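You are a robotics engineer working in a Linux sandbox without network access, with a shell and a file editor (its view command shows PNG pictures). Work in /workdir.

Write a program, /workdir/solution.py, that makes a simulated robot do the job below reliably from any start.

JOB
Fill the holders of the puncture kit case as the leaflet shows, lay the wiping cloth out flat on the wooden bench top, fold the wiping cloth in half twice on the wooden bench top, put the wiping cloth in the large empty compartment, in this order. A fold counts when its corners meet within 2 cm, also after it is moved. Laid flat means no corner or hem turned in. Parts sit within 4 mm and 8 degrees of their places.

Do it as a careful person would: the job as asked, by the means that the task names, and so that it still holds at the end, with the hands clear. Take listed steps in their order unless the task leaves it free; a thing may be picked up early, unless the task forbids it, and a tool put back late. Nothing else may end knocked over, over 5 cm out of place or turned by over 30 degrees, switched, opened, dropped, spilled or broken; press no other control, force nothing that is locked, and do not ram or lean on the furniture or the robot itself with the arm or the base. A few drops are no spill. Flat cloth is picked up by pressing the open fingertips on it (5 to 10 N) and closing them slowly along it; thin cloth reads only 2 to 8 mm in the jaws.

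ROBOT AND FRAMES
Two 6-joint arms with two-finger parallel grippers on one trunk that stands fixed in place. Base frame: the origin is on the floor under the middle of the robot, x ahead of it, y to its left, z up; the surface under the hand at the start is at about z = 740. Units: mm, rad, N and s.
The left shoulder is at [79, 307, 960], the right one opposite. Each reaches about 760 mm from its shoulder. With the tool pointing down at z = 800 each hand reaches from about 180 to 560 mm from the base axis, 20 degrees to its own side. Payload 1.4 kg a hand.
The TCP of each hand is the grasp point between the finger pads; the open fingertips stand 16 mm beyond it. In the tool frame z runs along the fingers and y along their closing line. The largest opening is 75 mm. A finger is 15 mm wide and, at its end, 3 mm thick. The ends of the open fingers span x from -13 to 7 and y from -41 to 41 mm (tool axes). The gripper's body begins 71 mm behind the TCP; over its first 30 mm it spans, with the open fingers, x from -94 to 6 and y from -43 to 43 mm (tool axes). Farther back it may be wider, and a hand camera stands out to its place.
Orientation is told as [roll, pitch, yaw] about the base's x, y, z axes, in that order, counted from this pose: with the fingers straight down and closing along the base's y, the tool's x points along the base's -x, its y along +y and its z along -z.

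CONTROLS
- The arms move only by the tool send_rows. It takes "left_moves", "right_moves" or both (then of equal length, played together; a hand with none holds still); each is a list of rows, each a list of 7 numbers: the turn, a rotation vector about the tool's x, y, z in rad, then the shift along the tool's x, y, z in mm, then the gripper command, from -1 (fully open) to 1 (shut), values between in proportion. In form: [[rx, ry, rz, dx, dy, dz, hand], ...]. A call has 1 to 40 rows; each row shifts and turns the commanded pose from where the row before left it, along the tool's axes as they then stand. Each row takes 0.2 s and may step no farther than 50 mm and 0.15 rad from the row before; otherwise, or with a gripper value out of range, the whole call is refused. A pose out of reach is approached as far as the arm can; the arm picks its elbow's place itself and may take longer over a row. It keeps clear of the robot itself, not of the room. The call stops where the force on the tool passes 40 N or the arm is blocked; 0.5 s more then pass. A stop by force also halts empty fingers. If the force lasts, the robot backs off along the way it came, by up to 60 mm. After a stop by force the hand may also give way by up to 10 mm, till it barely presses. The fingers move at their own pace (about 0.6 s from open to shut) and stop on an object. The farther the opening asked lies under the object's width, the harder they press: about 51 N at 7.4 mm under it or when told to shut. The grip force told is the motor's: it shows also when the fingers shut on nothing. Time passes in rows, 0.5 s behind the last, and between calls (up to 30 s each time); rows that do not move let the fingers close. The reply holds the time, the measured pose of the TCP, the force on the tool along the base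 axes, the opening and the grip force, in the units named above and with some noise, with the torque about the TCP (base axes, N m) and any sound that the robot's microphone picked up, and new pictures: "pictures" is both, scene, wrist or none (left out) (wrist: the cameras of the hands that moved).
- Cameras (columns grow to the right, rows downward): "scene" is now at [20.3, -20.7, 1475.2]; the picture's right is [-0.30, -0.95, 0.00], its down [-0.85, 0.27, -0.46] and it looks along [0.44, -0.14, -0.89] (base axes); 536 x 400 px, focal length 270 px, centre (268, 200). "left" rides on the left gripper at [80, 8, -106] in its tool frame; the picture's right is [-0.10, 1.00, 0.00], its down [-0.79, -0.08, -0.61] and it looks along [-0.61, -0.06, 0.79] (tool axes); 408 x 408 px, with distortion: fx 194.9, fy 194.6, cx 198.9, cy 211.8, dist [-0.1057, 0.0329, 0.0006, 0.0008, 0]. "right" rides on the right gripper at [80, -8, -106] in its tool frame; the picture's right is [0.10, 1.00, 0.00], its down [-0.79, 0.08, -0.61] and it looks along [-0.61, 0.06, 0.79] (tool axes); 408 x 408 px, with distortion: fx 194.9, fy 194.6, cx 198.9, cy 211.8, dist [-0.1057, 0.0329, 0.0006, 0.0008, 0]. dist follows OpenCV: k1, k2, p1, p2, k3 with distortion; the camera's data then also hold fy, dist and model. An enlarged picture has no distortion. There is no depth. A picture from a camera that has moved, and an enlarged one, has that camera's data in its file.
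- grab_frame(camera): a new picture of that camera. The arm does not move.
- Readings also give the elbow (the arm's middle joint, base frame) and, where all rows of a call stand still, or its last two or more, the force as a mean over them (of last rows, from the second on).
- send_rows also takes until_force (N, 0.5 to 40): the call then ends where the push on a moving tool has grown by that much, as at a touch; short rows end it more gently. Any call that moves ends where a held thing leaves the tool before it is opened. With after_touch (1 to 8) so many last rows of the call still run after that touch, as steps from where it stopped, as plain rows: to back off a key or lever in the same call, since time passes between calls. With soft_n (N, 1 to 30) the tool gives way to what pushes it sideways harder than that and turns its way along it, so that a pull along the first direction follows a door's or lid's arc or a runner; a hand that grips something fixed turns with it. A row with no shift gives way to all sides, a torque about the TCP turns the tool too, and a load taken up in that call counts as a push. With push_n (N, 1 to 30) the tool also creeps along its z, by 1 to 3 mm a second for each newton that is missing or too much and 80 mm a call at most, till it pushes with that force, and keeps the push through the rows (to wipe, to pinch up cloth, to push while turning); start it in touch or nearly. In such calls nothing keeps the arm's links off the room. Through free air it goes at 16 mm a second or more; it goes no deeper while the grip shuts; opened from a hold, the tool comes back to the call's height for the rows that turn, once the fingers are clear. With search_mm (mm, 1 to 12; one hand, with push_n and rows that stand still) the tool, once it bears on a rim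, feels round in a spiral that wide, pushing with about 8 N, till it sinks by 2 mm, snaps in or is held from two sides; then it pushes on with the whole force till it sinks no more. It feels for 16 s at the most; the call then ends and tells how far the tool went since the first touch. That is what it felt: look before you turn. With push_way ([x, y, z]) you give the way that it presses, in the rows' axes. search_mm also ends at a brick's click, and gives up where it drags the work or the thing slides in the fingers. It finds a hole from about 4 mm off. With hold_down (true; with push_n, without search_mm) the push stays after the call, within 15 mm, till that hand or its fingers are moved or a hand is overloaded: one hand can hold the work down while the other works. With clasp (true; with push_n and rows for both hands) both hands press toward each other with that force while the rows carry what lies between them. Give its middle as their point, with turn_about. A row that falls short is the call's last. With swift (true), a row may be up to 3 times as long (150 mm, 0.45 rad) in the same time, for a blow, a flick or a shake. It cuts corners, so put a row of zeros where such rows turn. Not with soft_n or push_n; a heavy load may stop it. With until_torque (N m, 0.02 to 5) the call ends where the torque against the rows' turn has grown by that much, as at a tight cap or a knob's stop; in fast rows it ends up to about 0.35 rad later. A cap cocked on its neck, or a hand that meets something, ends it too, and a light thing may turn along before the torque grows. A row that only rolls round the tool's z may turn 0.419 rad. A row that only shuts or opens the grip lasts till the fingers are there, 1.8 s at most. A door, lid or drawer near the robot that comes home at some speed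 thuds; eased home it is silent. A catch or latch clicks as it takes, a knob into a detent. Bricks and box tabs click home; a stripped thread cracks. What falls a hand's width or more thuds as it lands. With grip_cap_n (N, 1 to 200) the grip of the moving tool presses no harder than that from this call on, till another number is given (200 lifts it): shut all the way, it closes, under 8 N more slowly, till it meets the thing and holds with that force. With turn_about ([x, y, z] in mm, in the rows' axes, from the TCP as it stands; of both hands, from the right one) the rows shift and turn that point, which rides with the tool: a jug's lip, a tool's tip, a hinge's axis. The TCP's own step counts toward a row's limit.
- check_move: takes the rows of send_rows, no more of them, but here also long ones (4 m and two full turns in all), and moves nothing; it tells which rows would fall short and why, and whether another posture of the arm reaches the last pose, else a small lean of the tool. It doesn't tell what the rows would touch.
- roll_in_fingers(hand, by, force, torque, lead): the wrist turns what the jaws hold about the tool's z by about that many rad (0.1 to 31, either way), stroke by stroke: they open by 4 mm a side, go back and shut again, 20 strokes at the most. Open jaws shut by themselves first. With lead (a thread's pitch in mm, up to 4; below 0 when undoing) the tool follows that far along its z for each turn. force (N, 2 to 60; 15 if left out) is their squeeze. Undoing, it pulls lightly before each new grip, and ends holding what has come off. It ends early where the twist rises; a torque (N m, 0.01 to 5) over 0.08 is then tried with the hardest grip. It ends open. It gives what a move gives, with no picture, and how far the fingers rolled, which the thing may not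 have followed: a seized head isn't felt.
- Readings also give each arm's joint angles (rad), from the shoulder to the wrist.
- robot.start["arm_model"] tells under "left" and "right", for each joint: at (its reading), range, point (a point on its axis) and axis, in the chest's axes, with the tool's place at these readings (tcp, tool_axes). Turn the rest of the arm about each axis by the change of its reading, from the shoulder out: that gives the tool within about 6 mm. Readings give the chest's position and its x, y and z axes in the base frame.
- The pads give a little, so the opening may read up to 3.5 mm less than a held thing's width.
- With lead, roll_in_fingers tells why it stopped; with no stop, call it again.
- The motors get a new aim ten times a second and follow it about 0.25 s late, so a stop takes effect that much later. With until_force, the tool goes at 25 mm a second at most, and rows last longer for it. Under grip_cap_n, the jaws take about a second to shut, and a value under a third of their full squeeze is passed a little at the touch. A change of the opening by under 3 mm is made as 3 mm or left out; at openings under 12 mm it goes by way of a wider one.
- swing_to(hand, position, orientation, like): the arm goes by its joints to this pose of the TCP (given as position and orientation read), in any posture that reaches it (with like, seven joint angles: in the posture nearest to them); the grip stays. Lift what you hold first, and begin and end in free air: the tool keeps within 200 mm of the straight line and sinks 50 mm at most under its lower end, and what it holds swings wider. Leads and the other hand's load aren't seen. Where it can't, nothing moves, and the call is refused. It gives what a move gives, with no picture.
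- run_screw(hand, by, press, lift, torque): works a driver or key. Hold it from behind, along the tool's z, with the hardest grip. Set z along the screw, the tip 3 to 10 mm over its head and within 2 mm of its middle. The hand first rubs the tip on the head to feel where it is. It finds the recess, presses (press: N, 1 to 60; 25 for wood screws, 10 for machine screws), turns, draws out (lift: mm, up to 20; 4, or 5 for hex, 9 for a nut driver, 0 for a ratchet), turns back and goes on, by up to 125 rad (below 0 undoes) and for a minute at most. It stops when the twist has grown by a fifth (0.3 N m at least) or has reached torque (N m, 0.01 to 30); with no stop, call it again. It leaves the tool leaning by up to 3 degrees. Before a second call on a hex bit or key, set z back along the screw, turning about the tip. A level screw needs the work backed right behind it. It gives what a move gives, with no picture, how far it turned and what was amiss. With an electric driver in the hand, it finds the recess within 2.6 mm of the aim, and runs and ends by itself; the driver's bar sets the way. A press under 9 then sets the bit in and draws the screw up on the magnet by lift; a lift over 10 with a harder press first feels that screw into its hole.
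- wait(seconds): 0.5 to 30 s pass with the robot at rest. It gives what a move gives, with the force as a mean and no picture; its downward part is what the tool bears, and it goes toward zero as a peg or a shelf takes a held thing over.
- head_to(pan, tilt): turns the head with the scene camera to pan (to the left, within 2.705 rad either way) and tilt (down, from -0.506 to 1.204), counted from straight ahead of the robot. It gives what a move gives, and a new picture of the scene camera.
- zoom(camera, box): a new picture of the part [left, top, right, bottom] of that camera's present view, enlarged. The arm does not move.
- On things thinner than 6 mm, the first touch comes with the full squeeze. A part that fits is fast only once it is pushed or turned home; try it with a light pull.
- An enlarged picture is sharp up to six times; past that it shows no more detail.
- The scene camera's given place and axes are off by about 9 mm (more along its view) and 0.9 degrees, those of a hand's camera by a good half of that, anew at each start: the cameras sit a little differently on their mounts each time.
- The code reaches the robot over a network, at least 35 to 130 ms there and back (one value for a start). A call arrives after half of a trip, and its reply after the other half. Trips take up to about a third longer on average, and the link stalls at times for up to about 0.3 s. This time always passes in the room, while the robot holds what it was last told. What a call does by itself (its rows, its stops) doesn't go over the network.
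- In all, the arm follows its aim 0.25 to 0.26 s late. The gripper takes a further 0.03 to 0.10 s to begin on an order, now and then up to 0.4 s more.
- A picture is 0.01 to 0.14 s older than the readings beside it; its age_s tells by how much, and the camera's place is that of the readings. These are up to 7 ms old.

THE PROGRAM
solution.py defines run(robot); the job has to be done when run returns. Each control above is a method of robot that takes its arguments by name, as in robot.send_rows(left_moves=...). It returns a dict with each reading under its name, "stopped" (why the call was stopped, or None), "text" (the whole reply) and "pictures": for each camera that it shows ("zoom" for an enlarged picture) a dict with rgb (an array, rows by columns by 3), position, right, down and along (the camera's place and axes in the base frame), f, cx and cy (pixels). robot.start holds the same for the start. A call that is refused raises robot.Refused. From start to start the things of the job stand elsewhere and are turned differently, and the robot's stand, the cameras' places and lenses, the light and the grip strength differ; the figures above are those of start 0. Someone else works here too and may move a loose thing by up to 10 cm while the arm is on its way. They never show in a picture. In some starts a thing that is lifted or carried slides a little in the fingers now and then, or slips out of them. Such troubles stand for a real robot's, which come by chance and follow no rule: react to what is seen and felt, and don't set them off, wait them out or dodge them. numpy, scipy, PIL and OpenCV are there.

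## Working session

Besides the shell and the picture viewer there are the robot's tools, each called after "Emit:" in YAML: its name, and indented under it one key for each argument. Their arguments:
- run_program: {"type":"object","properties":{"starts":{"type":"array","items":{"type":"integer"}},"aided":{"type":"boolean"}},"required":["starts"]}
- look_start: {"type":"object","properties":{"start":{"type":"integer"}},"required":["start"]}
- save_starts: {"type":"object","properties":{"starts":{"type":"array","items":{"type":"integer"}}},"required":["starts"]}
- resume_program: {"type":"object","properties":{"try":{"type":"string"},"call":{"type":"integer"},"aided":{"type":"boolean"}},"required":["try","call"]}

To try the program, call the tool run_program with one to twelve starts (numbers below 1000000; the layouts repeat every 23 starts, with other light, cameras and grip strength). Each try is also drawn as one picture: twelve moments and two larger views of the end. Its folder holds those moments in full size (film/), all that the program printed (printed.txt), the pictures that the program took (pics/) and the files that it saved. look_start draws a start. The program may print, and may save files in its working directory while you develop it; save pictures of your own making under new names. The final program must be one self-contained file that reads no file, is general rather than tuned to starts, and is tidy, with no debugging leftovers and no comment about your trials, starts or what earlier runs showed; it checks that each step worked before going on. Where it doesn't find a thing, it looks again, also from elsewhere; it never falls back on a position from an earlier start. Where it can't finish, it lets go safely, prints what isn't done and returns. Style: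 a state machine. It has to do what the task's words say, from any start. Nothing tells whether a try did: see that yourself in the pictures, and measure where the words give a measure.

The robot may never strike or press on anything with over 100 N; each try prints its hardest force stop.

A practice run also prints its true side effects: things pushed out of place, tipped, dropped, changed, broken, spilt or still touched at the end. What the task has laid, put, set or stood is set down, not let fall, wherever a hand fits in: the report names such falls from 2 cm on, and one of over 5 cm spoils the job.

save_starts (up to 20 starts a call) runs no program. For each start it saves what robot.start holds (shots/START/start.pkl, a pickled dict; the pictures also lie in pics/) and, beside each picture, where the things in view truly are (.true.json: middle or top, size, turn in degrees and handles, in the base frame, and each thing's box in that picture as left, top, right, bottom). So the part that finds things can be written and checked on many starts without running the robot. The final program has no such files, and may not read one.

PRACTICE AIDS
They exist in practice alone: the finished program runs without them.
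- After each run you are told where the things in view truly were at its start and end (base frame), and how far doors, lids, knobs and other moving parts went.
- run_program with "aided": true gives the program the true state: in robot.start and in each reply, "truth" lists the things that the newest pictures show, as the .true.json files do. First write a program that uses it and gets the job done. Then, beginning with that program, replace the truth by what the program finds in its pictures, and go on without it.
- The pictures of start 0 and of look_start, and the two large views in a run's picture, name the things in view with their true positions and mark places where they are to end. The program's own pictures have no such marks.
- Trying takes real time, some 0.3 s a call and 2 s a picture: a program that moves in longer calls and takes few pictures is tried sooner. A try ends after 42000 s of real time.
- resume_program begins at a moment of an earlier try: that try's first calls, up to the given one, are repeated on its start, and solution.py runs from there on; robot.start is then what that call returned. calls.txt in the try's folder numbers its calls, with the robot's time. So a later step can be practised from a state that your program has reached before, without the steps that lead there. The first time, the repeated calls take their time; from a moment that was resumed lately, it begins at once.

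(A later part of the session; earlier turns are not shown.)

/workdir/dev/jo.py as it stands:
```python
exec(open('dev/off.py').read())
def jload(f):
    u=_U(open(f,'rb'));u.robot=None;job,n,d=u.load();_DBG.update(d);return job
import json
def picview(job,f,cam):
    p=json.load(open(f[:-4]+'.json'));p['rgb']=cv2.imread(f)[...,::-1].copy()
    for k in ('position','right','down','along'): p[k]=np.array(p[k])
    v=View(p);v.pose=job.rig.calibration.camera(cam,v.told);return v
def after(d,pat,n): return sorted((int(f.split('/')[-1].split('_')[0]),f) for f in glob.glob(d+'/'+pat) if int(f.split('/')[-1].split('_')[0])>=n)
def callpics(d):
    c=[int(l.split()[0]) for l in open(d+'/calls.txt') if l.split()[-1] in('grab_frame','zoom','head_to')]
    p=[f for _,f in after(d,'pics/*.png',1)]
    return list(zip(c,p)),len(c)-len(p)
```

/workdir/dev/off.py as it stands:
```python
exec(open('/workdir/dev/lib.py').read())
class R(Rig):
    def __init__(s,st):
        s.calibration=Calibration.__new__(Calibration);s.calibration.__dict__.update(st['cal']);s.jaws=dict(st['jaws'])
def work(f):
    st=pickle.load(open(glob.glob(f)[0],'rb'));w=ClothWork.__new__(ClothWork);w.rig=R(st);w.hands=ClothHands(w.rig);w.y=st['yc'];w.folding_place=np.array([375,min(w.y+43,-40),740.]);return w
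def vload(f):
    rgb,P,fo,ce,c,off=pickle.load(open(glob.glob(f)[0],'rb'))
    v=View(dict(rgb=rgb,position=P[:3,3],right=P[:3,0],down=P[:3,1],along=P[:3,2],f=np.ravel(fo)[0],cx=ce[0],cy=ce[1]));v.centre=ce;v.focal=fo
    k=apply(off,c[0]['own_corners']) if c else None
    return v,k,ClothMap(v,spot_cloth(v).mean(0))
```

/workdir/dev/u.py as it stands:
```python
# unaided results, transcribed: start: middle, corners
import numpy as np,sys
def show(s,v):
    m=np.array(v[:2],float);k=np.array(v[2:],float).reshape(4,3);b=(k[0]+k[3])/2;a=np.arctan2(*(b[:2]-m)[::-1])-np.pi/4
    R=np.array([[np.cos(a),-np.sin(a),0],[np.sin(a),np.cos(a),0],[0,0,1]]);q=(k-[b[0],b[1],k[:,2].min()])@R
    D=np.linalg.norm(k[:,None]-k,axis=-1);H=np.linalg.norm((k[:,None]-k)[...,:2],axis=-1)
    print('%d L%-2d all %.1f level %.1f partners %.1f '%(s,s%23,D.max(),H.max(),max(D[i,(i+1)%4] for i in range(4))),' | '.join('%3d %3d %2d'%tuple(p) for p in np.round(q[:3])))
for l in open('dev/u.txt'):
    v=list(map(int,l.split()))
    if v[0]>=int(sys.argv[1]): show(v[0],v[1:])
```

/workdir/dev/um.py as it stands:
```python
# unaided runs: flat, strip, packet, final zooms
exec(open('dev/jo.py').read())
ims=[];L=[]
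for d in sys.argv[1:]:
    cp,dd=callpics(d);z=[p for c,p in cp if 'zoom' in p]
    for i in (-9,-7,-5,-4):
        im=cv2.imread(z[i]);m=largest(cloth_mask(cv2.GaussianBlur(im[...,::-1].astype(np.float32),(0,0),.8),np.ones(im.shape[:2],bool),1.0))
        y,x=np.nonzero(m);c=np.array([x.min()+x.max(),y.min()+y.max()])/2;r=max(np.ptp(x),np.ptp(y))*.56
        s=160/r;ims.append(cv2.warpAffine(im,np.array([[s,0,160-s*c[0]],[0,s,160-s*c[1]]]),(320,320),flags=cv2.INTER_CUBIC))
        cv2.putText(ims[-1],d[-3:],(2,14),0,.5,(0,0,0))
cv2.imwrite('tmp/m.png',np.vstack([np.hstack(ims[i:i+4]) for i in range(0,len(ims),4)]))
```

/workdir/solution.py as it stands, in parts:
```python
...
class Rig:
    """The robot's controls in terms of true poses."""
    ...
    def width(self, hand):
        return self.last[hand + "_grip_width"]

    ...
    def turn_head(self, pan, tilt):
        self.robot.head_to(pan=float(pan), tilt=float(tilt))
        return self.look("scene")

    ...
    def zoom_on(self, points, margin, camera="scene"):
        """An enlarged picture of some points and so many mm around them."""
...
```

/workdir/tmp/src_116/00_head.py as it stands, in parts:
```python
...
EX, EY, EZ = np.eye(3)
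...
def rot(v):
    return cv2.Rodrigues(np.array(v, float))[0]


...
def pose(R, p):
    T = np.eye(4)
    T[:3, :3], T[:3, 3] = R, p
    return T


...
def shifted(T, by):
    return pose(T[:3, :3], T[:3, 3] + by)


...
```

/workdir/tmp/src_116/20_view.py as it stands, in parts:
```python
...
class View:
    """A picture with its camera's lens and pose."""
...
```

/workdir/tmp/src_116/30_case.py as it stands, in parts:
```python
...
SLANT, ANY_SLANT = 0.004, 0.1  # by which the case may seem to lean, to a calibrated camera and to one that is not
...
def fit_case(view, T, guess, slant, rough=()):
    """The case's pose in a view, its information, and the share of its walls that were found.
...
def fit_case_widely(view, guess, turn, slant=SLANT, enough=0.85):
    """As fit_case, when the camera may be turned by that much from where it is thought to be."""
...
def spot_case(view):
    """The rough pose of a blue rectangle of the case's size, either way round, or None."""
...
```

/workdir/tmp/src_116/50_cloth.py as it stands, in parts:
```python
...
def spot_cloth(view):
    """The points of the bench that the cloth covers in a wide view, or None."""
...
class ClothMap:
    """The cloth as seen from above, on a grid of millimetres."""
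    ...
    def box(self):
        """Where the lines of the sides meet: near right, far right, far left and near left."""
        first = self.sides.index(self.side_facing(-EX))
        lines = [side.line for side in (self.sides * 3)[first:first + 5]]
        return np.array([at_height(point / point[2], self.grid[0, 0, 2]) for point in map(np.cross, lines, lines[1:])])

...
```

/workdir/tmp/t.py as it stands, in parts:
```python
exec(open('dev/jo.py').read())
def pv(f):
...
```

Emit:
run_program:
  starts: [162,163,164,165,166,167,168,169,170,171,172]

```text
start 162: the program ran to its end; ended at 939 s after 589 calls; force stops 0; side effects: none; picture: runs/118_start162/film.png
truly, at the start (base frame, mm): puncture kit case middle [389.0, -122.0, 751.0], turned 118.0 degrees; tyre lever middle [337.0, 268.0, 755.0], turned -74.0 degrees; tyre lever middle [330.0, 153.0, 755.0], turned -90.0 degrees; gas cartridge middle [330.0, 197.0, 760.0], turned -90.0 degrees; gas cartridge middle [330.0, 107.0, 760.0], turned -90.0 degrees; patch tin middle [200.0, 114.0, 760.0], turned -90.0 degrees; spoke key middle [200.0, 184.0, 757.0], turned -90.0 degrees; glue bottle middle [225.0, 242.0, 775.0], turned -52.0 degrees; wiping cloth middle [610.0, 237.0, 761.0], its own corners [[646.0, 266.0, 741.0], [678.0, 196.0, 741.0], [530.0, 184.0, 741.0], [574.0, 355.0, 741.0]], 32% lying open; wooden bench top top [540.0, -250.0, 740.0], turned -90.0 degrees; large empty compartment top [304.0, -167.0, 744.0], turned 118.0 degrees; puncture parts board middle [270.0, 175.0, 746.0], turned -90.0 degrees
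truly, at the end (base frame, mm): puncture kit case middle [383.0, -132.0, 751.0], turned 121.0 degrees; tyre lever middle [449.0, -118.0, 750.0], turned 121.0 degrees; tyre lever middle [473.0, -157.0, 750.0], turned 121.0 degrees; gas cartridge middle [426.0, -79.0, 755.0], turned 119.0 degrees; gas cartridge middle [404.0, -39.0, 755.0], turned -62.0 degrees; patch tin middle [549.0, -105.0, 755.0], turned -177.0 degrees; spoke key middle [514.0, -45.0, 752.0], turned -158.0 degrees; glue bottle middle [484.0, 7.0, 770.0], turned -167.0 degrees; wiping cloth middle [290.0, -175.0, 748.0], its own corners [[315.0, -90.0, 746.0], [303.0, -87.0, 756.0], [313.0, -85.0, 759.0], [315.0, -91.0, 745.0]], 27% lying open; wooden bench top top [540.0, -250.0, 740.0], turned -90.0 degrees; large empty compartment top [300.0, -181.0, 744.0], turned 121.0 degrees; puncture parts board middle [270.0, 175.0, 746.0], turned -90.0 degrees
The kit is packed.

start 163: the program ran to its end; ended at 844 s after 531 calls; force stops 0; side effects: none; picture: runs/118_start163/film.png
truly, at the start (base frame, mm): puncture kit case middle [339.0, -52.0, 751.0], turned -91.0 degrees; tyre lever middle [395.0, 105.0, 755.0], turned -90.0 degrees; tyre lever middle [330.0, 153.0, 755.0], turned -90.0 degrees; gas cartridge middle [330.0, 197.0, 760.0], turned -90.0 degrees; gas cartridge middle [284.0, 100.0, 760.0], turned -61.0 degrees; patch tin middle [349.0, 258.0, 760.0], turned -45.0 degrees; spoke key middle [248.0, 238.0, 757.0], turned 10.0 degrees; glue bottle middle [182.0, 129.0, 775.0], turned -170.0 degrees; wiping cloth middle [555.0, 296.0, 757.0], its own corners [[578.0, 324.0, 744.0], [626.0, 273.0, 741.0], [494.0, 244.0, 741.0], [462.0, 387.0, 739.0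]], 27% lying open; wooden bench top top [540.0, -250.0, 740.0], turned -90.0 degrees; large empty compartment top [435.0, -54.0, 744.0], turned -91.0 degrees; puncture parts board middle [270.0, 175.0, 746.0], turned -90.0 degrees
truly, at the end (base frame, mm): puncture kit case middle [346.0, -56.0, 751.0], turned -90.0 degrees; tyre lever middle [281.0, -34.0, 750.0], turned -89.0 degrees; tyre lever middle [280.0, 14.0, 750.0], turned -90.0 degrees; gas cartridge middle [281.0, -79.0, 755.0], turned -90.0 degrees; gas cartridge middle [281.0, -126.0, 755.0], turned -90.0 degrees; patch tin middle [188.0, 5.0, 755.0], turned -103.0 degrees; spoke key middle [188.0, -67.0, 752.0], turned -37.0 degrees; glue bottle middle [188.0, -125.0, 770.0], turned 176.0 degrees; wiping cloth middle [440.0, -58.0, 749.0], its own corners [[503.0, 8.0, 747.0], [489.0, 15.0, 757.0], [497.0, 3.0, 759.0], [505.0, 6.0, 745.0]], 27% lying open; wooden bench top top [540.0, -250.0, 740.0], turned -90.0 degrees; large empty compartment top [442.0, -56.0, 744.0], turned -90.0 degrees; puncture parts board middle [270.0, 175.0, 746.0], turned -90.0 degrees
The kit is packed.

start 164: the program ran to its end; ended at 1024 s after 659 calls; force stops 0; side effects: none; picture: runs/118_start164/film.png
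truly, at the start (base frame, mm): puncture kit case middle [405.0, 43.0, 751.0], turned -99.0 degrees; tyre lever middle [410.0, 389.0, 755.0], turned -95.0 degrees; tyre lever middle [403.0, 299.0, 755.0], turned -95.0 degrees; gas cartridge middle [254.0, 332.0, 760.0], turned -10.0 degrees; gas cartridge middle [399.0, 253.0, 760.0], turned -95.0 degrees; patch tin middle [306.0, 260.0, 760.0], turned -108.0 degrees; spoke key middle [314.0, 348.0, 757.0], turned -84.0 degrees; glue bottle middle [325.0, 407.0, 775.0], turned 8.0 degrees; wiping cloth middle [566.0, 362.0, 757.0], its own corners [[594.0, 386.0, 741.0], [639.0, 339.0, 741.0], [472.0, 297.0, 741.0], [508.0, 484.0, 741.0]], 31% lying open; wooden bench top top [590.0, -100.0, 740.0], turned -90.0 degrees; large empty compartment top [500.0, 28.0, 744.0], turned -99.0 degrees; puncture parts board middle [345.0, 326.0, 746.0], turned -95.0 degrees
truly, at the end (base frame, mm): puncture kit case middle [420.0, 38.0, 751.0], turned -101.0 degrees; tyre lever middle [368.0, 118.0, 750.0], turned -101.0 degrees; tyre lever middle [359.0, 73.0, 750.0], turned -101.0 degrees; gas cartridge middle [342.0, -18.0, 755.0], turned -101.0 degrees; gas cartridge middle [351.0, 27.0, 755.0], turned -101.0 degrees; patch tin middle [276.0, 128.0, 755.0], turned -144.0 degrees; spoke key middle [262.0, 60.0, 752.0], turned -89.0 degrees; glue bottle middle [252.0, 1.0, 770.0], turned -66.0 degrees; wiping cloth middle [518.0, 3.0, 748.0], its own corners [[593.0, 52.0, 747.0], [595.0, 56.0, 749.0], [595.0, 51.0, 750.0], [593.0, 51.0, 745.0]], 26% lying open; wooden bench top top [590.0, -100.0, 740.0], turned -90.0 degrees; large empty compartment top [514.0, 19.0, 744.0], turned -101.0 degrees; puncture parts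 board middle [345.0, 326.0, 746.0], turned -95.0 degrees
Setback in place: the spoke key does not sit in its holder
Setback in place: the spoke key does not sit in its holder
Setback in spread: the cloth is not where it was seen
The kit is packed.

start 165: the program ran to its end; ended at 872 s after 549 calls; force stops 0; side effects: none; picture: runs/118_start165/film.png
truly, at the start (base frame, mm): puncture kit case middle [402.0, 99.0, 751.0], turned -89.0 degrees; tyre lever middle [377.0, 389.0, 755.0], turned -91.0 degrees; tyre lever middle [375.0, 299.0, 755.0], turned -91.0 degrees; gas cartridge middle [295.0, 396.0, 760.0], turned 173.0 degrees; gas cartridge middle [374.0, 252.0, 760.0], turned -91.0 degrees; patch tin middle [244.0, 263.0, 760.0], turned -91.0 degrees; spoke key middle [245.0, 333.0, 757.0], turned -91.0 degrees; glue bottle middle [247.0, 392.0, 775.0], turned -91.0 degrees; wiping cloth middle [573.0, 433.0, 753.0], its own corners [[617.0, 457.0, 744.0], [635.0, 392.0, 741.0], [452.0, 383.0, 741.0], [500.0, 545.0, 722.0]], 32% lying open; wooden bench top top [590.0, -100.0, 740.0], turned -90.0 degrees; large empty compartment top [498.0, 101.0, 744.0], turned -89.0 degrees; puncture parts board middle [315.0, 322.0, 746.0], turned -91.0 degrees
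truly, at the end (base frame, mm): puncture kit case middle [400.0, 96.0, 751.0], turned -87.0 degrees; tyre lever middle [330.0, 161.0, 750.0], turned -87.0 degrees; tyre lever middle [332.0, 114.0, 750.0], turned -87.0 degrees; gas cartridge middle [339.0, 25.0, 755.0], turned -87.0 degrees; gas cartridge middle [334.0, 70.0, 755.0], turned 93.0 degrees; patch tin middle [239.0, 149.0, 755.0], turned -124.0 degrees; spoke key middle [243.0, 79.0, 752.0], turned -136.0 degrees; glue bottle middle [246.0, 20.0, 770.0], turned -174.0 degrees; wiping cloth middle [494.0, 109.0, 748.0], its own corners [[529.0, 194.0, 747.0], [530.0, 193.0, 754.0], [532.0, 192.0, 755.0], [532.0, 193.0, 745.0]], 26% lying open; wooden bench top top [590.0, -100.0, 740.0], turned -90.0 degrees; large empty compartment top [496.0, 100.0, 744.0], turned -87.0 degrees; puncture parts board middle [315.0, 322.0, 746.0], turned -91.0 degrees
Setback in pick: the patch tin is not where it was seen
The kit is packed.

start 166: the program ran to its end; ended at 1045 s after 678 calls; force stops 0; side effects: none; picture: runs/118_start166/film.png
truly, at the start (base frame, mm): puncture kit case middle [438.0, -147.0, 751.0], turned -87.0 degrees; tyre lever middle [327.0, 201.0, 755.0], turned -78.0 degrees; tyre lever middle [369.0, 103.0, 755.0], turned -94.0 degrees; gas cartridge middle [371.0, 147.0, 760.0], turned -94.0 degrees; gas cartridge middle [366.0, 57.0, 760.0], turned -94.0 degrees; patch tin middle [254.0, 51.0, 760.0], turned -81.0 degrees; spoke key middle [264.0, 117.0, 757.0], turned 52.0 degrees; glue bottle middle [227.0, 219.0, 775.0], turned 13.0 degrees; wiping cloth middle [609.0, 244.0, 756.0], its own corners [[634.0, 284.0, 741.0], [673.0, 223.0, 741.0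], [537.0, 170.0, 741.0], [514.0, 338.0, 734.0]], 28% lying open; wooden bench top top [590.0, -300.0, 740.0], turned -90.0 degrees; large empty compartment top [533.0, -142.0, 744.0], turned -87.0 degrees; puncture parts board middle [310.0, 129.0, 746.0], turned -94.0 degrees
truly, at the end (base frame, mm): puncture kit case middle [442.0, -156.0, 751.0], turned -88.0 degrees; tyre lever middle [376.0, -137.0, 750.0], turned -88.0 degrees; tyre lever middle [373.0, -91.0, 750.0], turned -88.0 degrees; gas cartridge middle [379.0, -228.0, 755.0], turned -88.0 degrees; gas cartridge middle [377.0, -181.0, 755.0], turned -88.0 degrees; patch tin middle [281.0, -102.0, 755.0], turned -92.0 degrees; spoke key middle [284.0, -172.0, 752.0], turned 18.0 degrees; glue bottle middle [286.0, -230.0, 770.0], turned 68.0 degrees; wiping cloth middle [555.0, -163.0, 748.0], its own corners [[620.0, -99.0, 747.0], [617.0, -95.0, 754.0], [620.0, -97.0, 755.0], [620.0, -102.0, 745.0]], 26% lying open; wooden bench top top [590.0, -300.0, 740.0], turned -90.0 degrees; large empty compartment top [537.0, -152.0, 744.0], turned -88.0 degrees; puncture parts board middle [310.0, 129.0, 746.0], turned -94.0 degrees
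Setback in place: the tyre lever does not sit in its holder
Setback in place: the spoke key does not sit in its holder
Setback in place: the spoke key does not sit in its holder
The kit is packed.

start 167: the program ran to its end; ended at 875 s after 580 calls; force stops 0; side effects: none; picture: runs/118_start167/film.png
truly, at the start (base frame, mm): puncture kit case middle [453.0, -196.0, 751.0], turned -105.0 degrees; tyre lever middle [475.0, 170.0, 754.0], turned -110.0 degrees; tyre lever middle [439.0, 48.0, 755.0], turned -89.0 degrees; gas cartridge middle [438.0, 92.0, 760.0], turned -89.0 degrees; gas cartridge middle [484.0, -6.0, 760.0], turned -105.0 degrees; patch tin middle [310.0, 6.0, 760.0], turned -89.0 degrees; spoke key middle [308.0, 76.0, 757.0], turned -89.0 degrees; glue bottle middle [342.0, 152.0, 775.0], turned -35.0 degrees; wiping cloth middle [689.0, 132.0, 756.0], its own corners [[745.0, 161.0, 741.0], [758.0, 89.0, 741.0], [627.0, 53.0, 743.0], [675.0, 258.0, 741.0]], 32% lying open; wooden bench top top [640.0, -350.0, 740.0], turned -90.0 degrees; large empty compartment top [546.0, -220.0, 744.0], turned -105.0 degrees; torch middle [489.0, 644.0, 970.0], turned 1.0 degrees; puncture parts board middle [378.0, 69.0, 746.0], turned -89.0 degrees
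truly, at the end (base frame, mm): puncture kit case middle [455.0, -191.0, 751.0], turned -103.0 degrees; tyre lever middle [408.0, -108.0, 750.0], turned -103.0 degrees; tyre lever middle [395.0, -152.0, 750.0], turned -103.0 degrees; gas cartridge middle [374.0, -244.0, 755.0], turned 76.0 degrees; gas cartridge middle [385.0, -198.0, 755.0], turned -102.0 degrees; patch tin middle [315.0, -95.0, 755.0], turned -114.0 degrees; spoke key middle [299.0, -164.0, 752.0], turned -114.0 degrees; glue bottle middle [285.0, -220.0, 770.0], turned 166.0 degrees; wiping cloth middle [557.0, -210.0, 752.0], its own corners [[615.0, -142.0, 747.0], [610.0, -138.0, 753.0], [601.0, -133.0, 751.0], [617.0, -148.0, 745.0]], 23% lying open; wooden bench top top [640.0, -350.0, 740.0], turned -90.0 degrees; large empty compartment top [548.0, -213.0, 744.0], turned -103.0 degrees
Setback in place: the spoke key does not sit in its holder
The kit is packed.

start 168: the program ran to its end; ended at 838 s after 551 calls; force stops 0; side effects: none; picture: runs/118_start168/film.png
truly, at the start (base frame, mm): puncture kit case middle [450.0, -86.0, 751.0], turned -94.0 degrees; tyre lever middle [369.0, 239.0, 755.0], turned -90.0 degrees; tyre lever middle [370.0, 149.0, 755.0], turned -90.0 degrees; gas cartridge middle [370.0, 193.0, 760.0], turned -90.0 degrees; gas cartridge middle [370.0, 103.0, 760.0], turned -90.0 degrees; patch tin middle [240.0, 110.0, 760.0], turned -90.0 degrees; spoke key middle [240.0, 180.0, 757.0], turned -90.0 degrees; glue bottle middle [265.0, 233.0, 775.0], turned 167.0 degrees; wiping cloth middle [622.0, 235.0, 752.0], its own corners [[654.0, 244.0, 743.0], [671.0, 186.0, 741.0], [503.0, 199.0, 743.0], [598.0, 364.0, 742.0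]], 33% lying open; wooden bench top top [590.0, -250.0, 740.0], turned -90.0 degrees; large empty compartment top [546.0, -92.0, 744.0], turned -94.0 degrees; puncture parts board middle [310.0, 171.0, 746.0], turned -90.0 degrees
truly, at the end (base frame, mm): puncture kit case middle [449.0, -92.0, 751.0], turned -93.0 degrees; tyre lever middle [383.0, -66.0, 750.0], turned -93.0 degrees; tyre lever middle [386.0, -20.0, 750.0], turned -93.0 degrees; gas cartridge middle [380.0, -110.0, 755.0], turned 87.0 degrees; gas cartridge middle [380.0, -157.0, 755.0], turned -92.0 degrees; patch tin middle [294.0, -23.0, 755.0], turned -91.0 degrees; spoke key middle [291.0, -92.0, 752.0], turned -102.0 degrees; glue bottle middle [287.0, -151.0, 770.0], turned -145.0 degrees; wiping cloth middle [552.0, -113.0, 751.0], its own corners [[603.0, -42.0, 747.0], [612.0, -47.0, 752.0], [613.0, -46.0, 754.0], [612.0, -51.0, 745.0]], 24% lying open; wooden bench top top [590.0, -250.0, 740.0], turned -90.0 degrees; large empty compartment top [545.0, -97.0, 744.0], turned -93.0 degrees; puncture parts board middle [310.0, 171.0, 746.0], turned -90.0 degrees
Setback in pick: a move was stopped: stopped in row 2 (left hand): the held thing left the tool; the commanded pose is now the measured one
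The kit is packed.

start 169: the program ran to its end; ended at 742 s after 486 calls; force stops 0; side effects: none; picture: runs/118_start169/film.png
truly, at the start (base frame, mm): puncture kit case middle [418.0, -48.0, 751.0], turned -79.0 degrees; tyre lever middle [362.0, 328.0, 752.0], turned 75.0 degrees; tyre lever middle [356.0, 201.0, 755.0], turned -89.0 degrees; gas cartridge middle [355.0, 245.0, 760.0], turned -89.0 degrees; gas cartridge middle [357.0, 155.0, 760.0], turned -89.0 degrees; patch tin middle [227.0, 160.0, 760.0], turned -89.0 degrees; spoke key middle [253.0, 217.0, 757.0], turned 157.0 degrees; glue bottle middle [225.0, 289.0, 775.0], turned -89.0 degrees; wiping cloth middle [631.0, 326.0, 756.0], its own corners [[668.0, 349.0, 741.0], [681.0, 277.0, 741.0], [528.0, 265.0, 742.0], [602.0, 439.0, 705.0]], 33% lying open; wooden bench top top [590.0, -200.0, 740.0], turned -90.0 degrees; large empty compartment top [512.0, -29.0, 744.0], turned -79.0 degrees; puncture parts board middle [296.0, 222.0, 746.0], turned -89.0 degrees
truly, at the end (base frame, mm): puncture kit case middle [419.0, -52.0, 751.0], turned -79.0 degrees; tyre lever middle [351.0, -40.0, 750.0], turned -79.0 degrees; tyre lever middle [342.0, 3.0, 750.0], turned -79.0 degrees; gas cartridge middle [369.0, -132.0, 755.0], turned -79.0 degrees; gas cartridge middle [358.0, -86.0, 755.0], turned -79.0 degrees; patch tin middle [253.0, -22.0, 755.0], turned -118.0 degrees; spoke key middle [266.0, -92.0, 752.0], turned 129.0 degrees; glue bottle middle [278.0, -148.0, 770.0], turned -62.0 degrees; wiping cloth middle [522.0, -48.0, 748.0], its own corners [[580.0, 22.0, 747.0], [579.0, 24.0, 755.0], [582.0, 22.0, 756.0], [581.0, 20.0, 745.0]], 26%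 lying open; wooden bench top top [590.0, -200.0, 740.0], turned -90.0 degrees; large empty compartment top [514.0, -33.0, 744.0], turned -79.0 degrees; puncture parts board middle [296.0, 222.0, 746.0], turned -89.0 degrees
The kit is packed.

start 170: the program ran to its end; ended at 972 s after 592 calls; force stops 0; side effects: none; picture: runs/118_start170/film.png
truly, at the start (base frame, mm): puncture kit case middle [404.0, -262.0, 751.0], turned -75.0 degrees; tyre lever middle [338.0, 110.0, 755.0], turned -113.0 degrees; tyre lever middle [380.0, 3.0, 755.0], turned -90.0 degrees; gas cartridge middle [520.0, 53.0, 751.0], turned -37.0 degrees; gas cartridge middle [355.0, -43.0, 760.0], turned 90.0 degrees; patch tin middle [266.0, -28.0, 760.0], turned -91.0 degrees; spoke key middle [451.0, -41.0, 755.0], turned -16.0 degrees; glue bottle middle [238.0, 167.0, 753.0], turned 0.0 degrees; wiping cloth middle [643.0, 116.0, 757.0], its own corners [[665.0, 154.0, 741.0], [726.0, 106.0, 741.0], [583.0, 24.0, 742.0], [556.0, 221.0, 741.0]], 31% lying open; wooden bench top top [590.0, -400.0, 740.0], turned -90.0 degrees; large empty compartment top [497.0, -237.0, 744.0], turned -75.0 degrees; torch middle [439.0, 594.0, 970.0], turned 1.0 degrees; puncture parts board middle [320.0, 25.0, 746.0], turned -90.0 degrees
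truly, at the end (base frame, mm): puncture kit case middle [402.0, -275.0, 751.0], turned -74.0 degrees; tyre lever middle [333.0, -271.0, 750.0], turned -73.0 degrees; tyre lever middle [318.0, -226.0, 750.0], turned -73.0 degrees; gas cartridge middle [345.0, -314.0, 755.0], turned 106.0 degrees; gas cartridge middle [358.0, -358.0, 755.0], turned -74.0 degrees; patch tin middle [233.0, -262.0, 755.0], turned -90.0 degrees; spoke key middle [253.0, -329.0, 752.0], turned -100.0 degrees; glue bottle middle [270.0, -385.0, 770.0], turned 95.0 degrees; wiping cloth middle [504.0, -256.0, 748.0], its own corners [[552.0, -179.0, 747.0], [547.0, -171.0, 749.0], [548.0, -173.0, 750.0], [553.0, -181.0, 745.0]], 26% lying open; wooden bench top top [590.0, -400.0, 740.0], turned -90.0 degrees; large empty compartment top [494.0, -248.0, 744.0], turned -74.0 degrees; torch middle [439.0, 594.0, 970.0], turned 1.0 degrees
The kit is packed.

start 171: the program ran to its end; ended at 856 s after 549 calls; force stops 0; side effects: none; picture: runs/118_start171/film.png
truly, at the start (base frame, mm): puncture kit case middle [348.0, -202.0, 751.0], turned 79.0 degrees; tyre lever middle [309.0, 177.0, 754.0], turned -63.0 degrees; tyre lever middle [321.0, 52.0, 755.0], turned -96.0 degrees; gas cartridge middle [326.0, 95.0, 760.0], turned -96.0 degrees; gas cartridge middle [316.0, 6.0, 760.0], turned -96.0 degrees; patch tin middle [188.0, 27.0, 760.0], turned -96.0 degrees; spoke key middle [212.0, 110.0, 757.0], turned 169.0 degrees; glue bottle middle [182.0, 177.0, 775.0], turned 125.0 degrees; wiping cloth middle [583.0, 184.0, 760.0], its own corners [[623.0, 199.0, 741.0], [648.0, 104.0, 741.0], [474.0, 149.0, 743.0], [558.0, 297.0, 716.0]], 27% lying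 open; wooden bench top top [540.0, -350.0, 740.0], turned -90.0 degrees; large empty compartment top [254.0, -184.0, 744.0], turned 79.0 degrees; puncture parts board middle [264.0, 80.0, 746.0], turned -96.0 degrees
truly, at the end (base frame, mm): puncture kit case middle [355.0, -201.0, 751.0], turned 78.0 degrees; tyre lever middle [406.0, -282.0, 750.0], turned 78.0 degrees; tyre lever middle [416.0, -236.0, 750.0], turned 78.0 degrees; gas cartridge middle [436.0, -147.0, 755.0], turned -103.0 degrees; gas cartridge middle [425.0, -192.0, 755.0], turned 78.0 degrees; patch tin middle [495.0, -295.0, 755.0], turned -76.0 degrees; spoke key middle [511.0, -227.0, 752.0], turned -152.0 degrees; glue bottle middle [524.0, -169.0, 770.0], turned 108.0 degrees; wiping cloth middle [277.0, -195.0, 748.0], its own corners [[351.0, -142.0, 747.0], [350.0, -139.0, 749.0], [352.0, -141.0, 750.0], [352.0, -144.0, 745.0]], 26% lying open; wooden bench top top [540.0, -350.0, 740.0], turned -90.0 degrees; large empty compartment top [261.0, -181.0, 744.0], turned 78.0 degrees; torch middle [389.0, 644.0, 970.0], turned 1.0 degrees
Setback in make_room: a move was stopped: stopped in row 2 (right hand): the held thing left the tool; the commanded pose is now the measured one
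The kit is packed.

start 172: the program ran to its end; ended at 1213 s after 748 calls; force stops 0; side effects: none; picture: runs/118_start172/film.png
truly, at the start (base frame, mm): puncture kit case middle [453.0, -28.0, 751.0], turned -99.0 degrees; tyre lever middle [367.0, 325.0, 754.0], turned -34.0 degrees; tyre lever middle [385.0, 202.0, 755.0], turned -93.0 degrees; gas cartridge middle [387.0, 245.0, 760.0], turned -93.0 degrees; gas cartridge middle [383.0, 155.0, 760.0], turned -93.0 degrees; patch tin middle [268.0, 177.0, 760.0], turned 42.0 degrees; spoke key middle [289.0, 240.0, 757.0], turned 93.0 degrees; glue bottle middle [291.0, 293.0, 775.0], turned -9.0 degrees; wiping cloth middle [601.0, 311.0, 757.0], its own corners [[632.0, 347.0, 745.0], [666.0, 295.0, 741.0], [518.0, 282.0, 741.0], [532.0, 416.0, 741.0]], 28% lying open; wooden bench top top [590.0, -200.0, 740.0], turned -90.0 degrees; large empty compartment top [547.0, -44.0, 744.0], turned -99.0 degrees; puncture parts board middle [326.0, 226.0, 746.0], turned -93.0 degrees
truly, at the end (base frame, mm): puncture kit case middle [454.0, -38.0, 751.0], turned -98.0 degrees; tyre lever middle [392.0, -7.0, 750.0], turned -98.0 degrees; tyre lever middle [398.0, 39.0, 750.0], turned -98.0 degrees; gas cartridge middle [379.0, -97.0, 755.0], turned -99.0 degrees; gas cartridge middle [384.0, -51.0, 755.0], turned -98.0 degrees; patch tin middle [306.0, 45.0, 755.0], turned 17.0 degrees; spoke key middle [296.0, -25.0, 752.0], turned 52.0 degrees; glue bottle middle [288.0, -83.0, 770.0], turned -65.0 degrees; wiping cloth middle [543.0, -46.0, 751.0], its own corners [[590.0, 16.0, 745.0], [607.0, 18.0, 755.0], [598.0, 38.0, 750.0], [606.0, 12.0, 745.0]], 27% lying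 open; wooden bench top top [590.0, -200.0, 740.0], turned -90.0 degrees; large empty compartment top [549.0, -52.0, 744.0], turned -98.0 degrees; puncture parts board middle [326.0, 226.0, 746.0], turned -92.0 degrees
Setback in pick: the patch tin is not where it was seen
The kit is packed.
```

```bash
cd /workdir && cat >> dev/u.txt <<'E'
162 290 -175 315 -90 746 303 -87 756 313 -85 759 315 -91 745
163 440 -58 503 8 747 489 15 757 497 3 759 505 6 745
164 518 3 593 52 747 595 56 749 595 51 750 593 51 745
165 494 109 529 194 747 530 193 754 532 192 755 532 193 745
166 555 -163 620 -99 747 617 -95 754 620 -97 755 620 -102 745
167 557 -210 615 -142 747 610 -138 753 601 -133 751 617 -148 745
168 552 -113 603 -42 747 612 -47 752 613 -46 754 612 -51 745
169 522 -48 580 22 747 579 24 755 582 22 756 581 20 745
170 504 -256 552 -179 747 547 -171 749 548 -173 750 553 -181 745
171 277 -195 351 -142 747 350 -139 749 352 -141 750 352 -144 745
172 543 -46 590 16 745 607 18 755 598 38 750 606 12 745
E
python3 dev/u.py 162; python3 dev/um.py runs/118_start{163,167,168,172}
```

```text
162 L1  all 16.8 level 12.6 partners 15.9    0   0  1 |  -9   9 11 |   1   6 14
163 L2  all 21.9 level 18.4 partners 18.6   -1   1  2 | -15   8 12 |  -7  -4 14
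164 L3  all 6.7 level 5.4 partners 5.4    0   0  2 |   1   5  4 |   2   0  5
165 L4  all 10.0 level 3.6 partners 10.0   -1   1  2 |  -1   0  9 |   1  -2 10
166 L5  all 11.8 level 7.6 partners 11.2    0   1  2 |  -3   5  9 |   0   3 10
167 L6  all 22.7 level 21.9 partners 22.7   -1   3  2 |  -6   7  8 | -14  13  6
168 L7  all 12.9 level 12.7 partners 12.9   -4   5  2 |   4  -1  7 |   6   0  9
169 L8  all 11.2 level 4.5 partners 11.2    0   1  2 |  -1   3 10 |   2   1 11
170 L9  all 12.3 level 11.7 partners 10.7    0   1  2 |  -3  10  4 |  -3   8  5
171 L10 all 6.7 level 5.4 partners 5.8   -1   1  2 |  -2   4  4 |   0   2  5
172 L11 all 27.7 level 27.2 partners 27.7   -8   2  0 |   9   4 10 |   1  24  5
```

View /workdir/tmp/m.png

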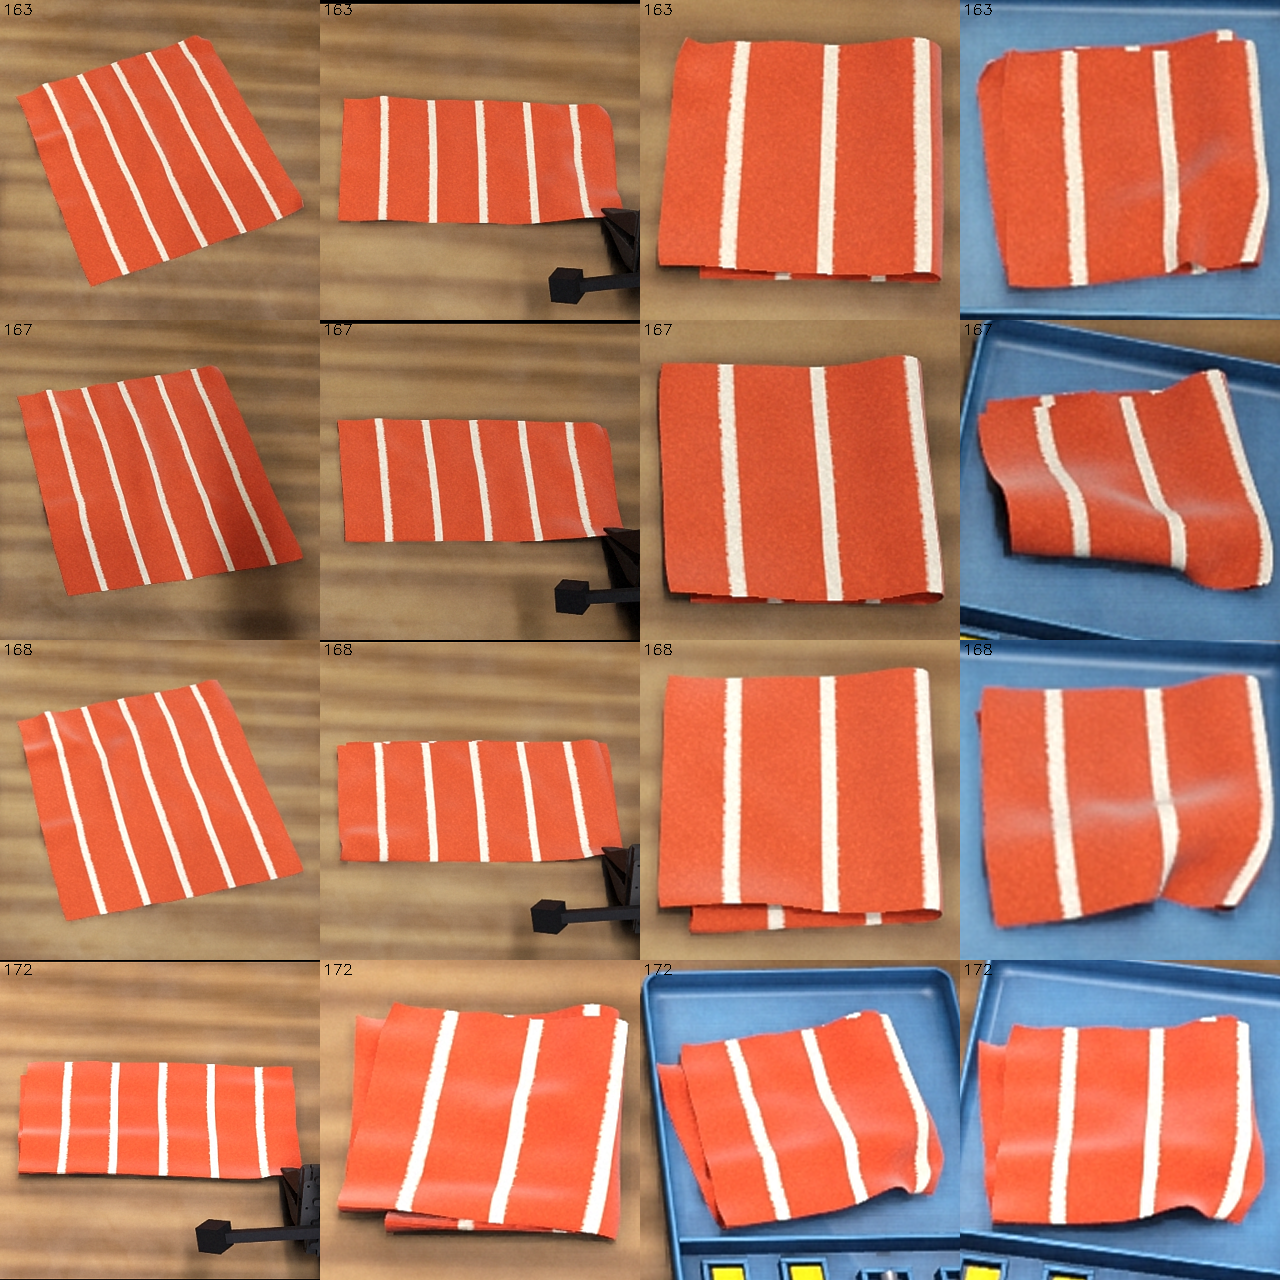

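```bash
cd /workdir && cat > dev/us.py <<'E'
# unaided run: sequence of the cloth's top views
exec(open('dev/jo.py').read())
def pv(f):
    p=json.load(open(f[:-4]+'.json'));p['rgb']=cv2.imread(f)[...,::-1].copy()
    for k in ('position','right','down','along'): p[k]=np.array(p[k])
    return View(p)
ims=[]
for d in sys.argv[2:]:
  z=[(c,p) for c,p in callpics(d)[0] if 'zoom' in p]
  for n,f in z[-4-int(sys.argv[1]):-4]:
    v=pv(f);c=spot_cloth(v)
    if c is None: continue
    m=ClothMap(v,(c.min(0)+c.max(0))/2,190);im=cv2.resize(np.ascontiguousarray(m.rgb[::-1,::-1,::-1]).astype(np.uint8),(228,228),interpolation=cv2.INTER_AREA)
    cv2.putText(im,'%d %dk u%.1f'%(n,m.area/1000,m.unevenness),(2,12),0,.45,(0,0,0));ims.append(im)
while len(ims)%6: ims.append(0*ims[0])
cv2.imwrite('tmp/m.png',np.vstack([np.hstack(ims[i:i+6]) for i in range(0,len(ims),6)]))
E
python3 dev/us.py 18 runs/118_start172
```

```text
(no output)
```

View /workdir/tmp/m.png

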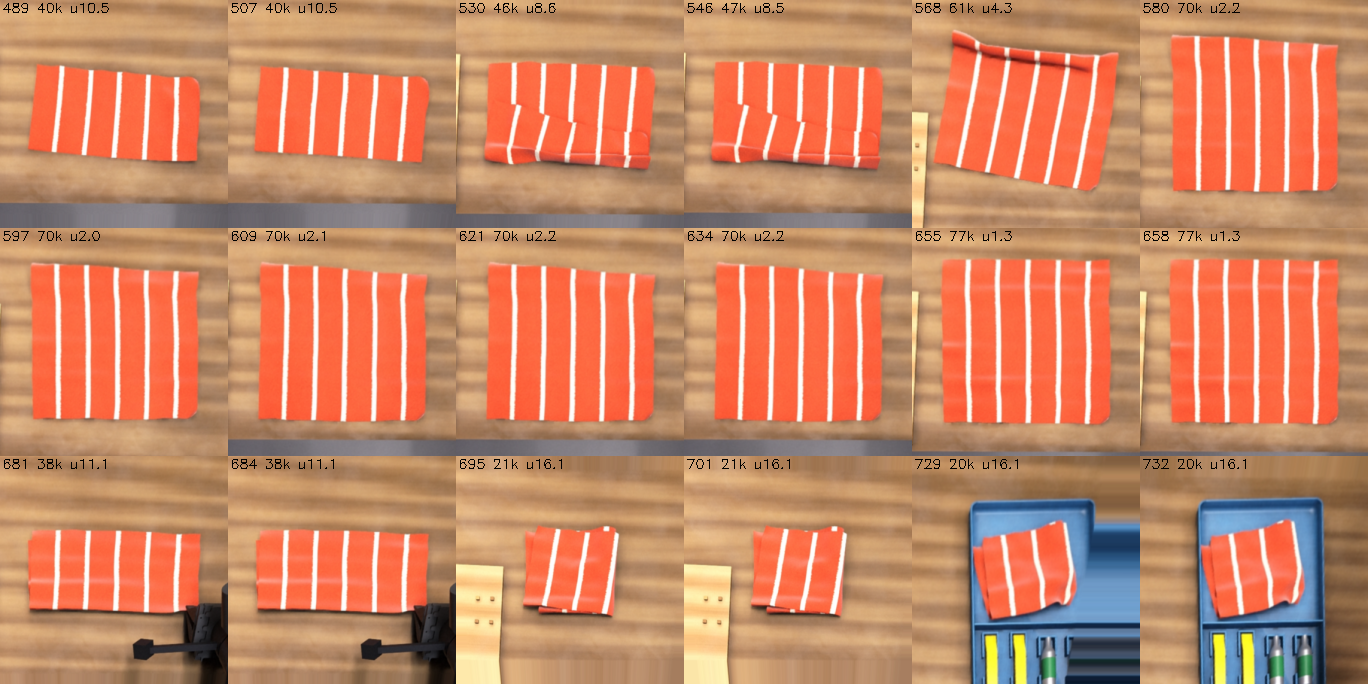

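```bash
cd /workdir && cat > tmp/t.py <<'E'
exec(open('dev/us.py').read().split('ims=[]')[0])
ims=[]
for d in sorted(glob.glob('runs/11[78]_start*')+glob.glob('runs/103_start*')):
    z=[(c,p) for c,p in callpics(d)[0] if 'zoom' in p];last=None
    for n,f in z[-30 if '172' in d else -13:-4]:
        v=pv(f);c=spot_cloth(v)
        if c is None: continue
        m=ClothMap(v,c.mean(0))
        if last is not None and last.area>66000 and 30000<m.area<48000:
            L=lambda m:np.linalg.norm(m.box-np.roll(m.box,-1,0),axis=1)
            print(d[-3:],L(m).round().astype(int),'%.2f'%(cv2.contourArea(m.box[:,:2].astype(np.float32))/m.area),end='; ')
            if '172' in d: print('flat',L(last).round());ims=[np.ascontiguousarray(k.rgb[::-1,::-1,::-1][110:-110,110:-110]).astype(np.uint8) for k in (last,m)]
            break
        last=m
cv2.imwrite('tmp/m.png',np.hstack(ims))
E
python3 tmp/t.py
```

```text
138 [133 274 136 265] 1.00; 139 [138 281 146 280] 1.00; 140 [138 293 149 289] 1.00; 141 [127 275 147 279] 1.00; 142 [132 273 142 271] 1.00; 143 [133 275 137 261] 1.00; 144 [139 282 142 273] 1.00; 145 [138 288 141 279] 1.00; 147 [131 271 137 260] 1.00; 148 [140 285 147 281] 1.00; 149 [127 269 139 265] 1.00; 150 [137 284 138 273] 1.00; 151 [133 282 145 267] 1.00; 152 [127 269 143 279] 1.00; 153 [134 274 138 265] 1.00; 154 [139 280 143 276] 1.00; 155 [135 278 142 271] 1.00; 156 [138 288 145 276] 1.00; 157 [139 284 146 280] 1.00; 158 [135 280 144 267] 1.00; 159 [136 279 141 270] 1.00; 160 [137 281 142 274] 1.00; 161 [134 284 142 273] 1.00; 162 [139 284 148 283] 1.00; 163 [137 281 147 276] 1.00; 164 [132 271 142 279] 1.00; 165 [134 279 147 282] 1.00; 166 [135 276 140 264] 1.00; 167 [139 286 146 273] 1.00; 168 [136 282 138 276] 1.00; 169 [138 284 147 282] 1.00; 170 [136 285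 145 276] 1.00; 171 [135 275 141 267] 1.00; 172 [131 283 148 270] 1.00; flat [279. 277. 280. 273.]
```

View /workdir/tmp/m.png

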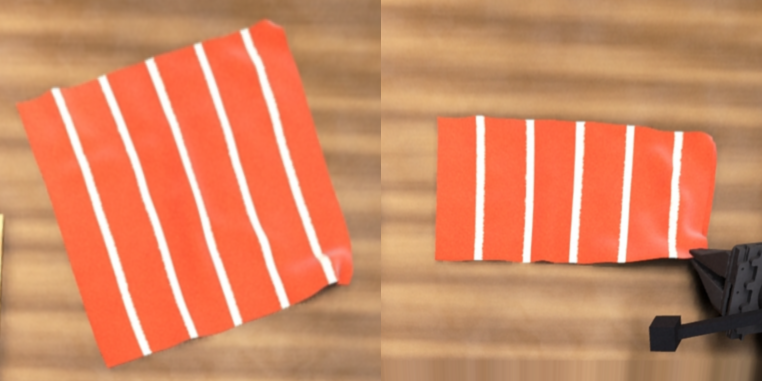

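```bash
cd /workdir && cat > tmp/t.py <<'E'
exec(open('dev/us.py').read().split('ims=[]')[0])
d='runs/118_start172'
z=[(c,p) for c,p in callpics(d)[0] if 'zoom' in p]
for n,f in z[-28:-20]+z[-11:-9]:
    v=pv(f);m=ClothMap(v,spot_cloth(v).mean(0));print(n,m.area//1000,np.linalg.norm(m.box-np.roll(m.box,-1,0),axis=1).round(1),m.folds)
v=pv(z[-4][1]);T=spot_case(pv(sorted(glob.glob(d+'/pics/*scene.png'))[-1]));
for S in (T,T@pose(rot(EZ*np.pi),0)):
    F,i,s=fit_case_widely(v,fit_case(v,S,S,ANY_SLANT,(20,12,8,6))[0],0.01,ANY_SLANT);print(F[:3].round(3),s,v.pose[:3,3])
E
python3 tmp/t.py; sed -n 478,490p runs/118_start172/calls.txt | tr '\n' ';'; grep -h "CLOTH sides" runs/1{02,05,12}_*/printed.txt | awk '$6>250 && $6<300 && $5<160{print $5,$6,$7,$8}' | uniq | tr '\n' ';'
```

```text
[0 0s] CLOTH sides 295 152 285 273
409 58 [295.2 153.  285.8 273.8] 0
[0 0s] CLOTH sides 267 272 279 277
428 74 [267.9 272.7 279.5 277.2] 0
[0 0s] CLOTH sides 278 276 279 273
440 76 [278.3 276.7 279.9 273. ] 0
[0 0s] CLOTH sides 278 276 279 273
443 76 [278.5 276.5 280.  273.2] 0
[0 0s] CLOTH sides 130 282 148 270
469 38 [130.8 282.6 148.3 270.3] 1
[0 0s] CLOTH sides 138 282 143 273
477 39 [139.  282.3 143.9 273.3] 1
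[0 0s] CLOTH sides 141 275 144 283
489 40 [141.4 275.2 144.8 283.1] 1
[0 0s] CLOTH sides 140 285 141 280
507 40 [140.2 285.  141.1 280.3] 1
[0 0s] CLOTH sides 272 280 273 281
658 77 [272.6 280.2 273.4 281.2] 0
[0 0s] CLOTH sides 134 288 132 282
681 38 [134.6 288.5 132.9 282.1] 1
[[  0.99   0.15  -0.01 447.73]
 [ -0.15   0.99  -0.   -29.35]
 [  0.01   0.     1.   751.54]] 0.5381818181818182 [  22.8   -0.  1474.7]
[[ -0.98  -0.18  -0.12 465.81]
 [  0.17  -0.98   0.07  -9.75]
 [ -0.13   0.05   0.99 724.26]] 0.2524271844660194 [  22.8   -0.  1474.7]
478 783.5 s send_rows;479 784.5 s send_rows;480 784.6 s grab_frame;481 785.6 s send_rows;482 786.6 s send_rows;483 788.2 s send_rows;484 791.0 s send_rows;485 792.4 s send_rows;486 795.6 s send_rows;487 796.8 s head_to;488 796.9 s grab_frame;489 797.0 s zoom;490 800.4 s send_rows;136 278 140 270;134 280 143 272;135 277 143 267;130 275 143 268;137 283 139 271;135 276 140 265;137 285 139 265;134 276 142 272;137 280 137 262;135 277 141 272;134 275 140 274;134 278 140 268;136 278 140 266;134 277 142 272;136 277 143 266;131 285 141 274;136 279 138 264;135 278 141 270;135 275 140 273;131 275 142 268;130 275 144 273;135 280 140 268;135 278 141 267;130 274 144 278;132 273 144 274;134 281 139 275;
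```

```bash
cd /workdir && sed -n 52,88p src/70_rig.py; grep -n "def hide" -A8 src/20_view.py; grep -n "def shows" -A6 src/20_view.py; grep -n "def look" -A14 src/87_clothwork.py; cat > tmp/t.py <<'E'
exec(open('dev/us.py').read().split('ims=[]')[0])
trace=lambda *a,**k:0
d='runs/118_start172'
f=dict(callpics(d)[0])[469]
for dz in (-20,-10,0,10,20):
  for dx in (0,.5):
    v=pv(f);v.pose=shifted(v.pose,[dx,dx,dz]);m=ClothMap(v,spot_cloth(v).mean(0));print(dz,m.area//1000,np.linalg.norm(m.box-np.roll(m.box,-1,0),axis=1).round(1),m.folds,end=' ')
E
python3 tmp/t.py
```

```text
    def _frame(self, camera):
        return self.robot.grab_frame(camera=camera)["pictures"][camera]

    def _view(self, camera, picture):
        view = View(picture)
        view.pose = self.calibration.camera(camera, view.told)
        if camera == "scene":
            view.hide([DECK] + [solid for hand in HANDS for solid in self._arm_solids(hand)])
        else:
            tool = view.pose @ inverse(self.calibration.mount(camera))
            view.hide([apply(tool, s) for s in finger_solids(self.width(camera)) + [PALM]],
                      int(1 + 1.5 * view.scale_at(tool[:3, 3])))
        return view

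    def _arm_solids(self, hand):
        frames = link_frames(hand, joints(hand, self.reading(hand)))
        ball = 55 * np.r_[circle(1, 0, 8), circle(0.7, 0.7, 8), circle(0.7, -0.7, 8)]
        tool = self.at(hand)
        spine = [f[:3, 3] for f in frames[1:5]] + [apply(tool, [-44, 0, -110])]
        camera = apply(tool, self.calibration.mount(hand)[:3, 3])
        return ([np.r_[ball + a, ball + b] for a, b in zip(spine, spine[1:])]
                + [apply(tool, s) for s in finger_solids(self.width(hand)) + [PALM]]
                + [np.r_[ball * 0.35 + camera, ball * 0.35 + spine[-1]]])

    def look(self, camera):
        self.whole[camera] = self._view(camera, self._frame(camera))
        return self.whole[camera]

    def turn_head(self, pan, tilt):
        self.robot.head_to(pan=float(pan), tilt=float(tilt))
        return self.look("scene")

    def zoom(self, camera, box):
        picture = self.robot.zoom(camera=camera, box=[int(round(b)) for b in box])["pictures"]["zoom"]
        return self._view(camera, picture)

58:    def hide(self, solids, margin=3):
59-        self.clear[self.cover(solids, margin)] = 0
60-
61-    @cached_property
62-    def blueness(self):
63-        return (self.smooth[..., 2] - self.smooth[..., 0]) / (self.smooth.sum(-1) + 45)
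64-
65-    @cached_property
66-    def light(self):
41:    def shows(self, pixels, margin=3):
42-        inside = ((pixels > margin) & (pixels < self.size - 1 - margin)).all(-1)
43-        return inside & (sample(self.clear, pixels) > 0.99)
44-
45-    def faces(self, points):
46-        return (points - self.pose[:3, 3]) @ self.pose[:3, 2] > 30
47-
27:    def look(self):
28-        self.rig.park(*(hand for hand in HANDS if not self.hands.holds(hand)))
29-        for pan, tilt in HEAD_POSES:
30-            covered = spot_cloth(self.rig.turn_head(pan, tilt))
31-            if covered is not None:
32-                cloth = ClothMap(self.rig.zoom_on(covered[::5], 75), covered.mean(0))
33-                if cloth.area > 8000:
34-                    trace_cloth(cloth)
35-                    return cloth
36-        raise Setback("the cloth was not found")
37-
38-    def off_board(self, points):
39-        """How far points are from the parts board."""
40-        return outside(self.board, BOARD_HALF, points).min()
41-
-20 36 [126.8 274.7 144.4 263.1] 1 -20 36 [127.  275.  144.4 262.4] 1 -10 37 [129.  278.6 146.2 266.7] 1 -10 37 [128.9 278.6 146.2 266.4] 1 0 38 [130.8 282.6 148.3 270.3] 1 0 38 [130.5 282.7 148.5 270. ] 1 10 39 [132.6 286.4 150.3 274. ] 1 10 39 [132.5 286.7 150.3 273.6] 1 20 40 [134.2 290.1 152.4 277.8] 0 20 40 [134.3 290.8 152.5 277.1] 0 
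```

```bash
cd /workdir && cp tmp/solution_117.py solution.py && cat >> solution.py <<'E'
def run(robot):
    rig=Rig(robot);c=spot_cloth(rig.turn_head(0,1.1));m=ClothMap(rig.zoom_on(c[::5],75),c.mean(0))
    print(m.area,np.linalg.norm(m.box-np.roll(m.box,-1,0),axis=1).round(1),m.folds,rig.width('right'),robot.start.get('right_position'),robot.start.get('right_orientation'))
    im=m.rgb.copy();im[~m.seen]*=.5;cv2.imwrite('mask.png',im[::-1,::-1,::-1][120:-120,80:-40])
    raise SystemExit
E
```

```text
(no output)
```

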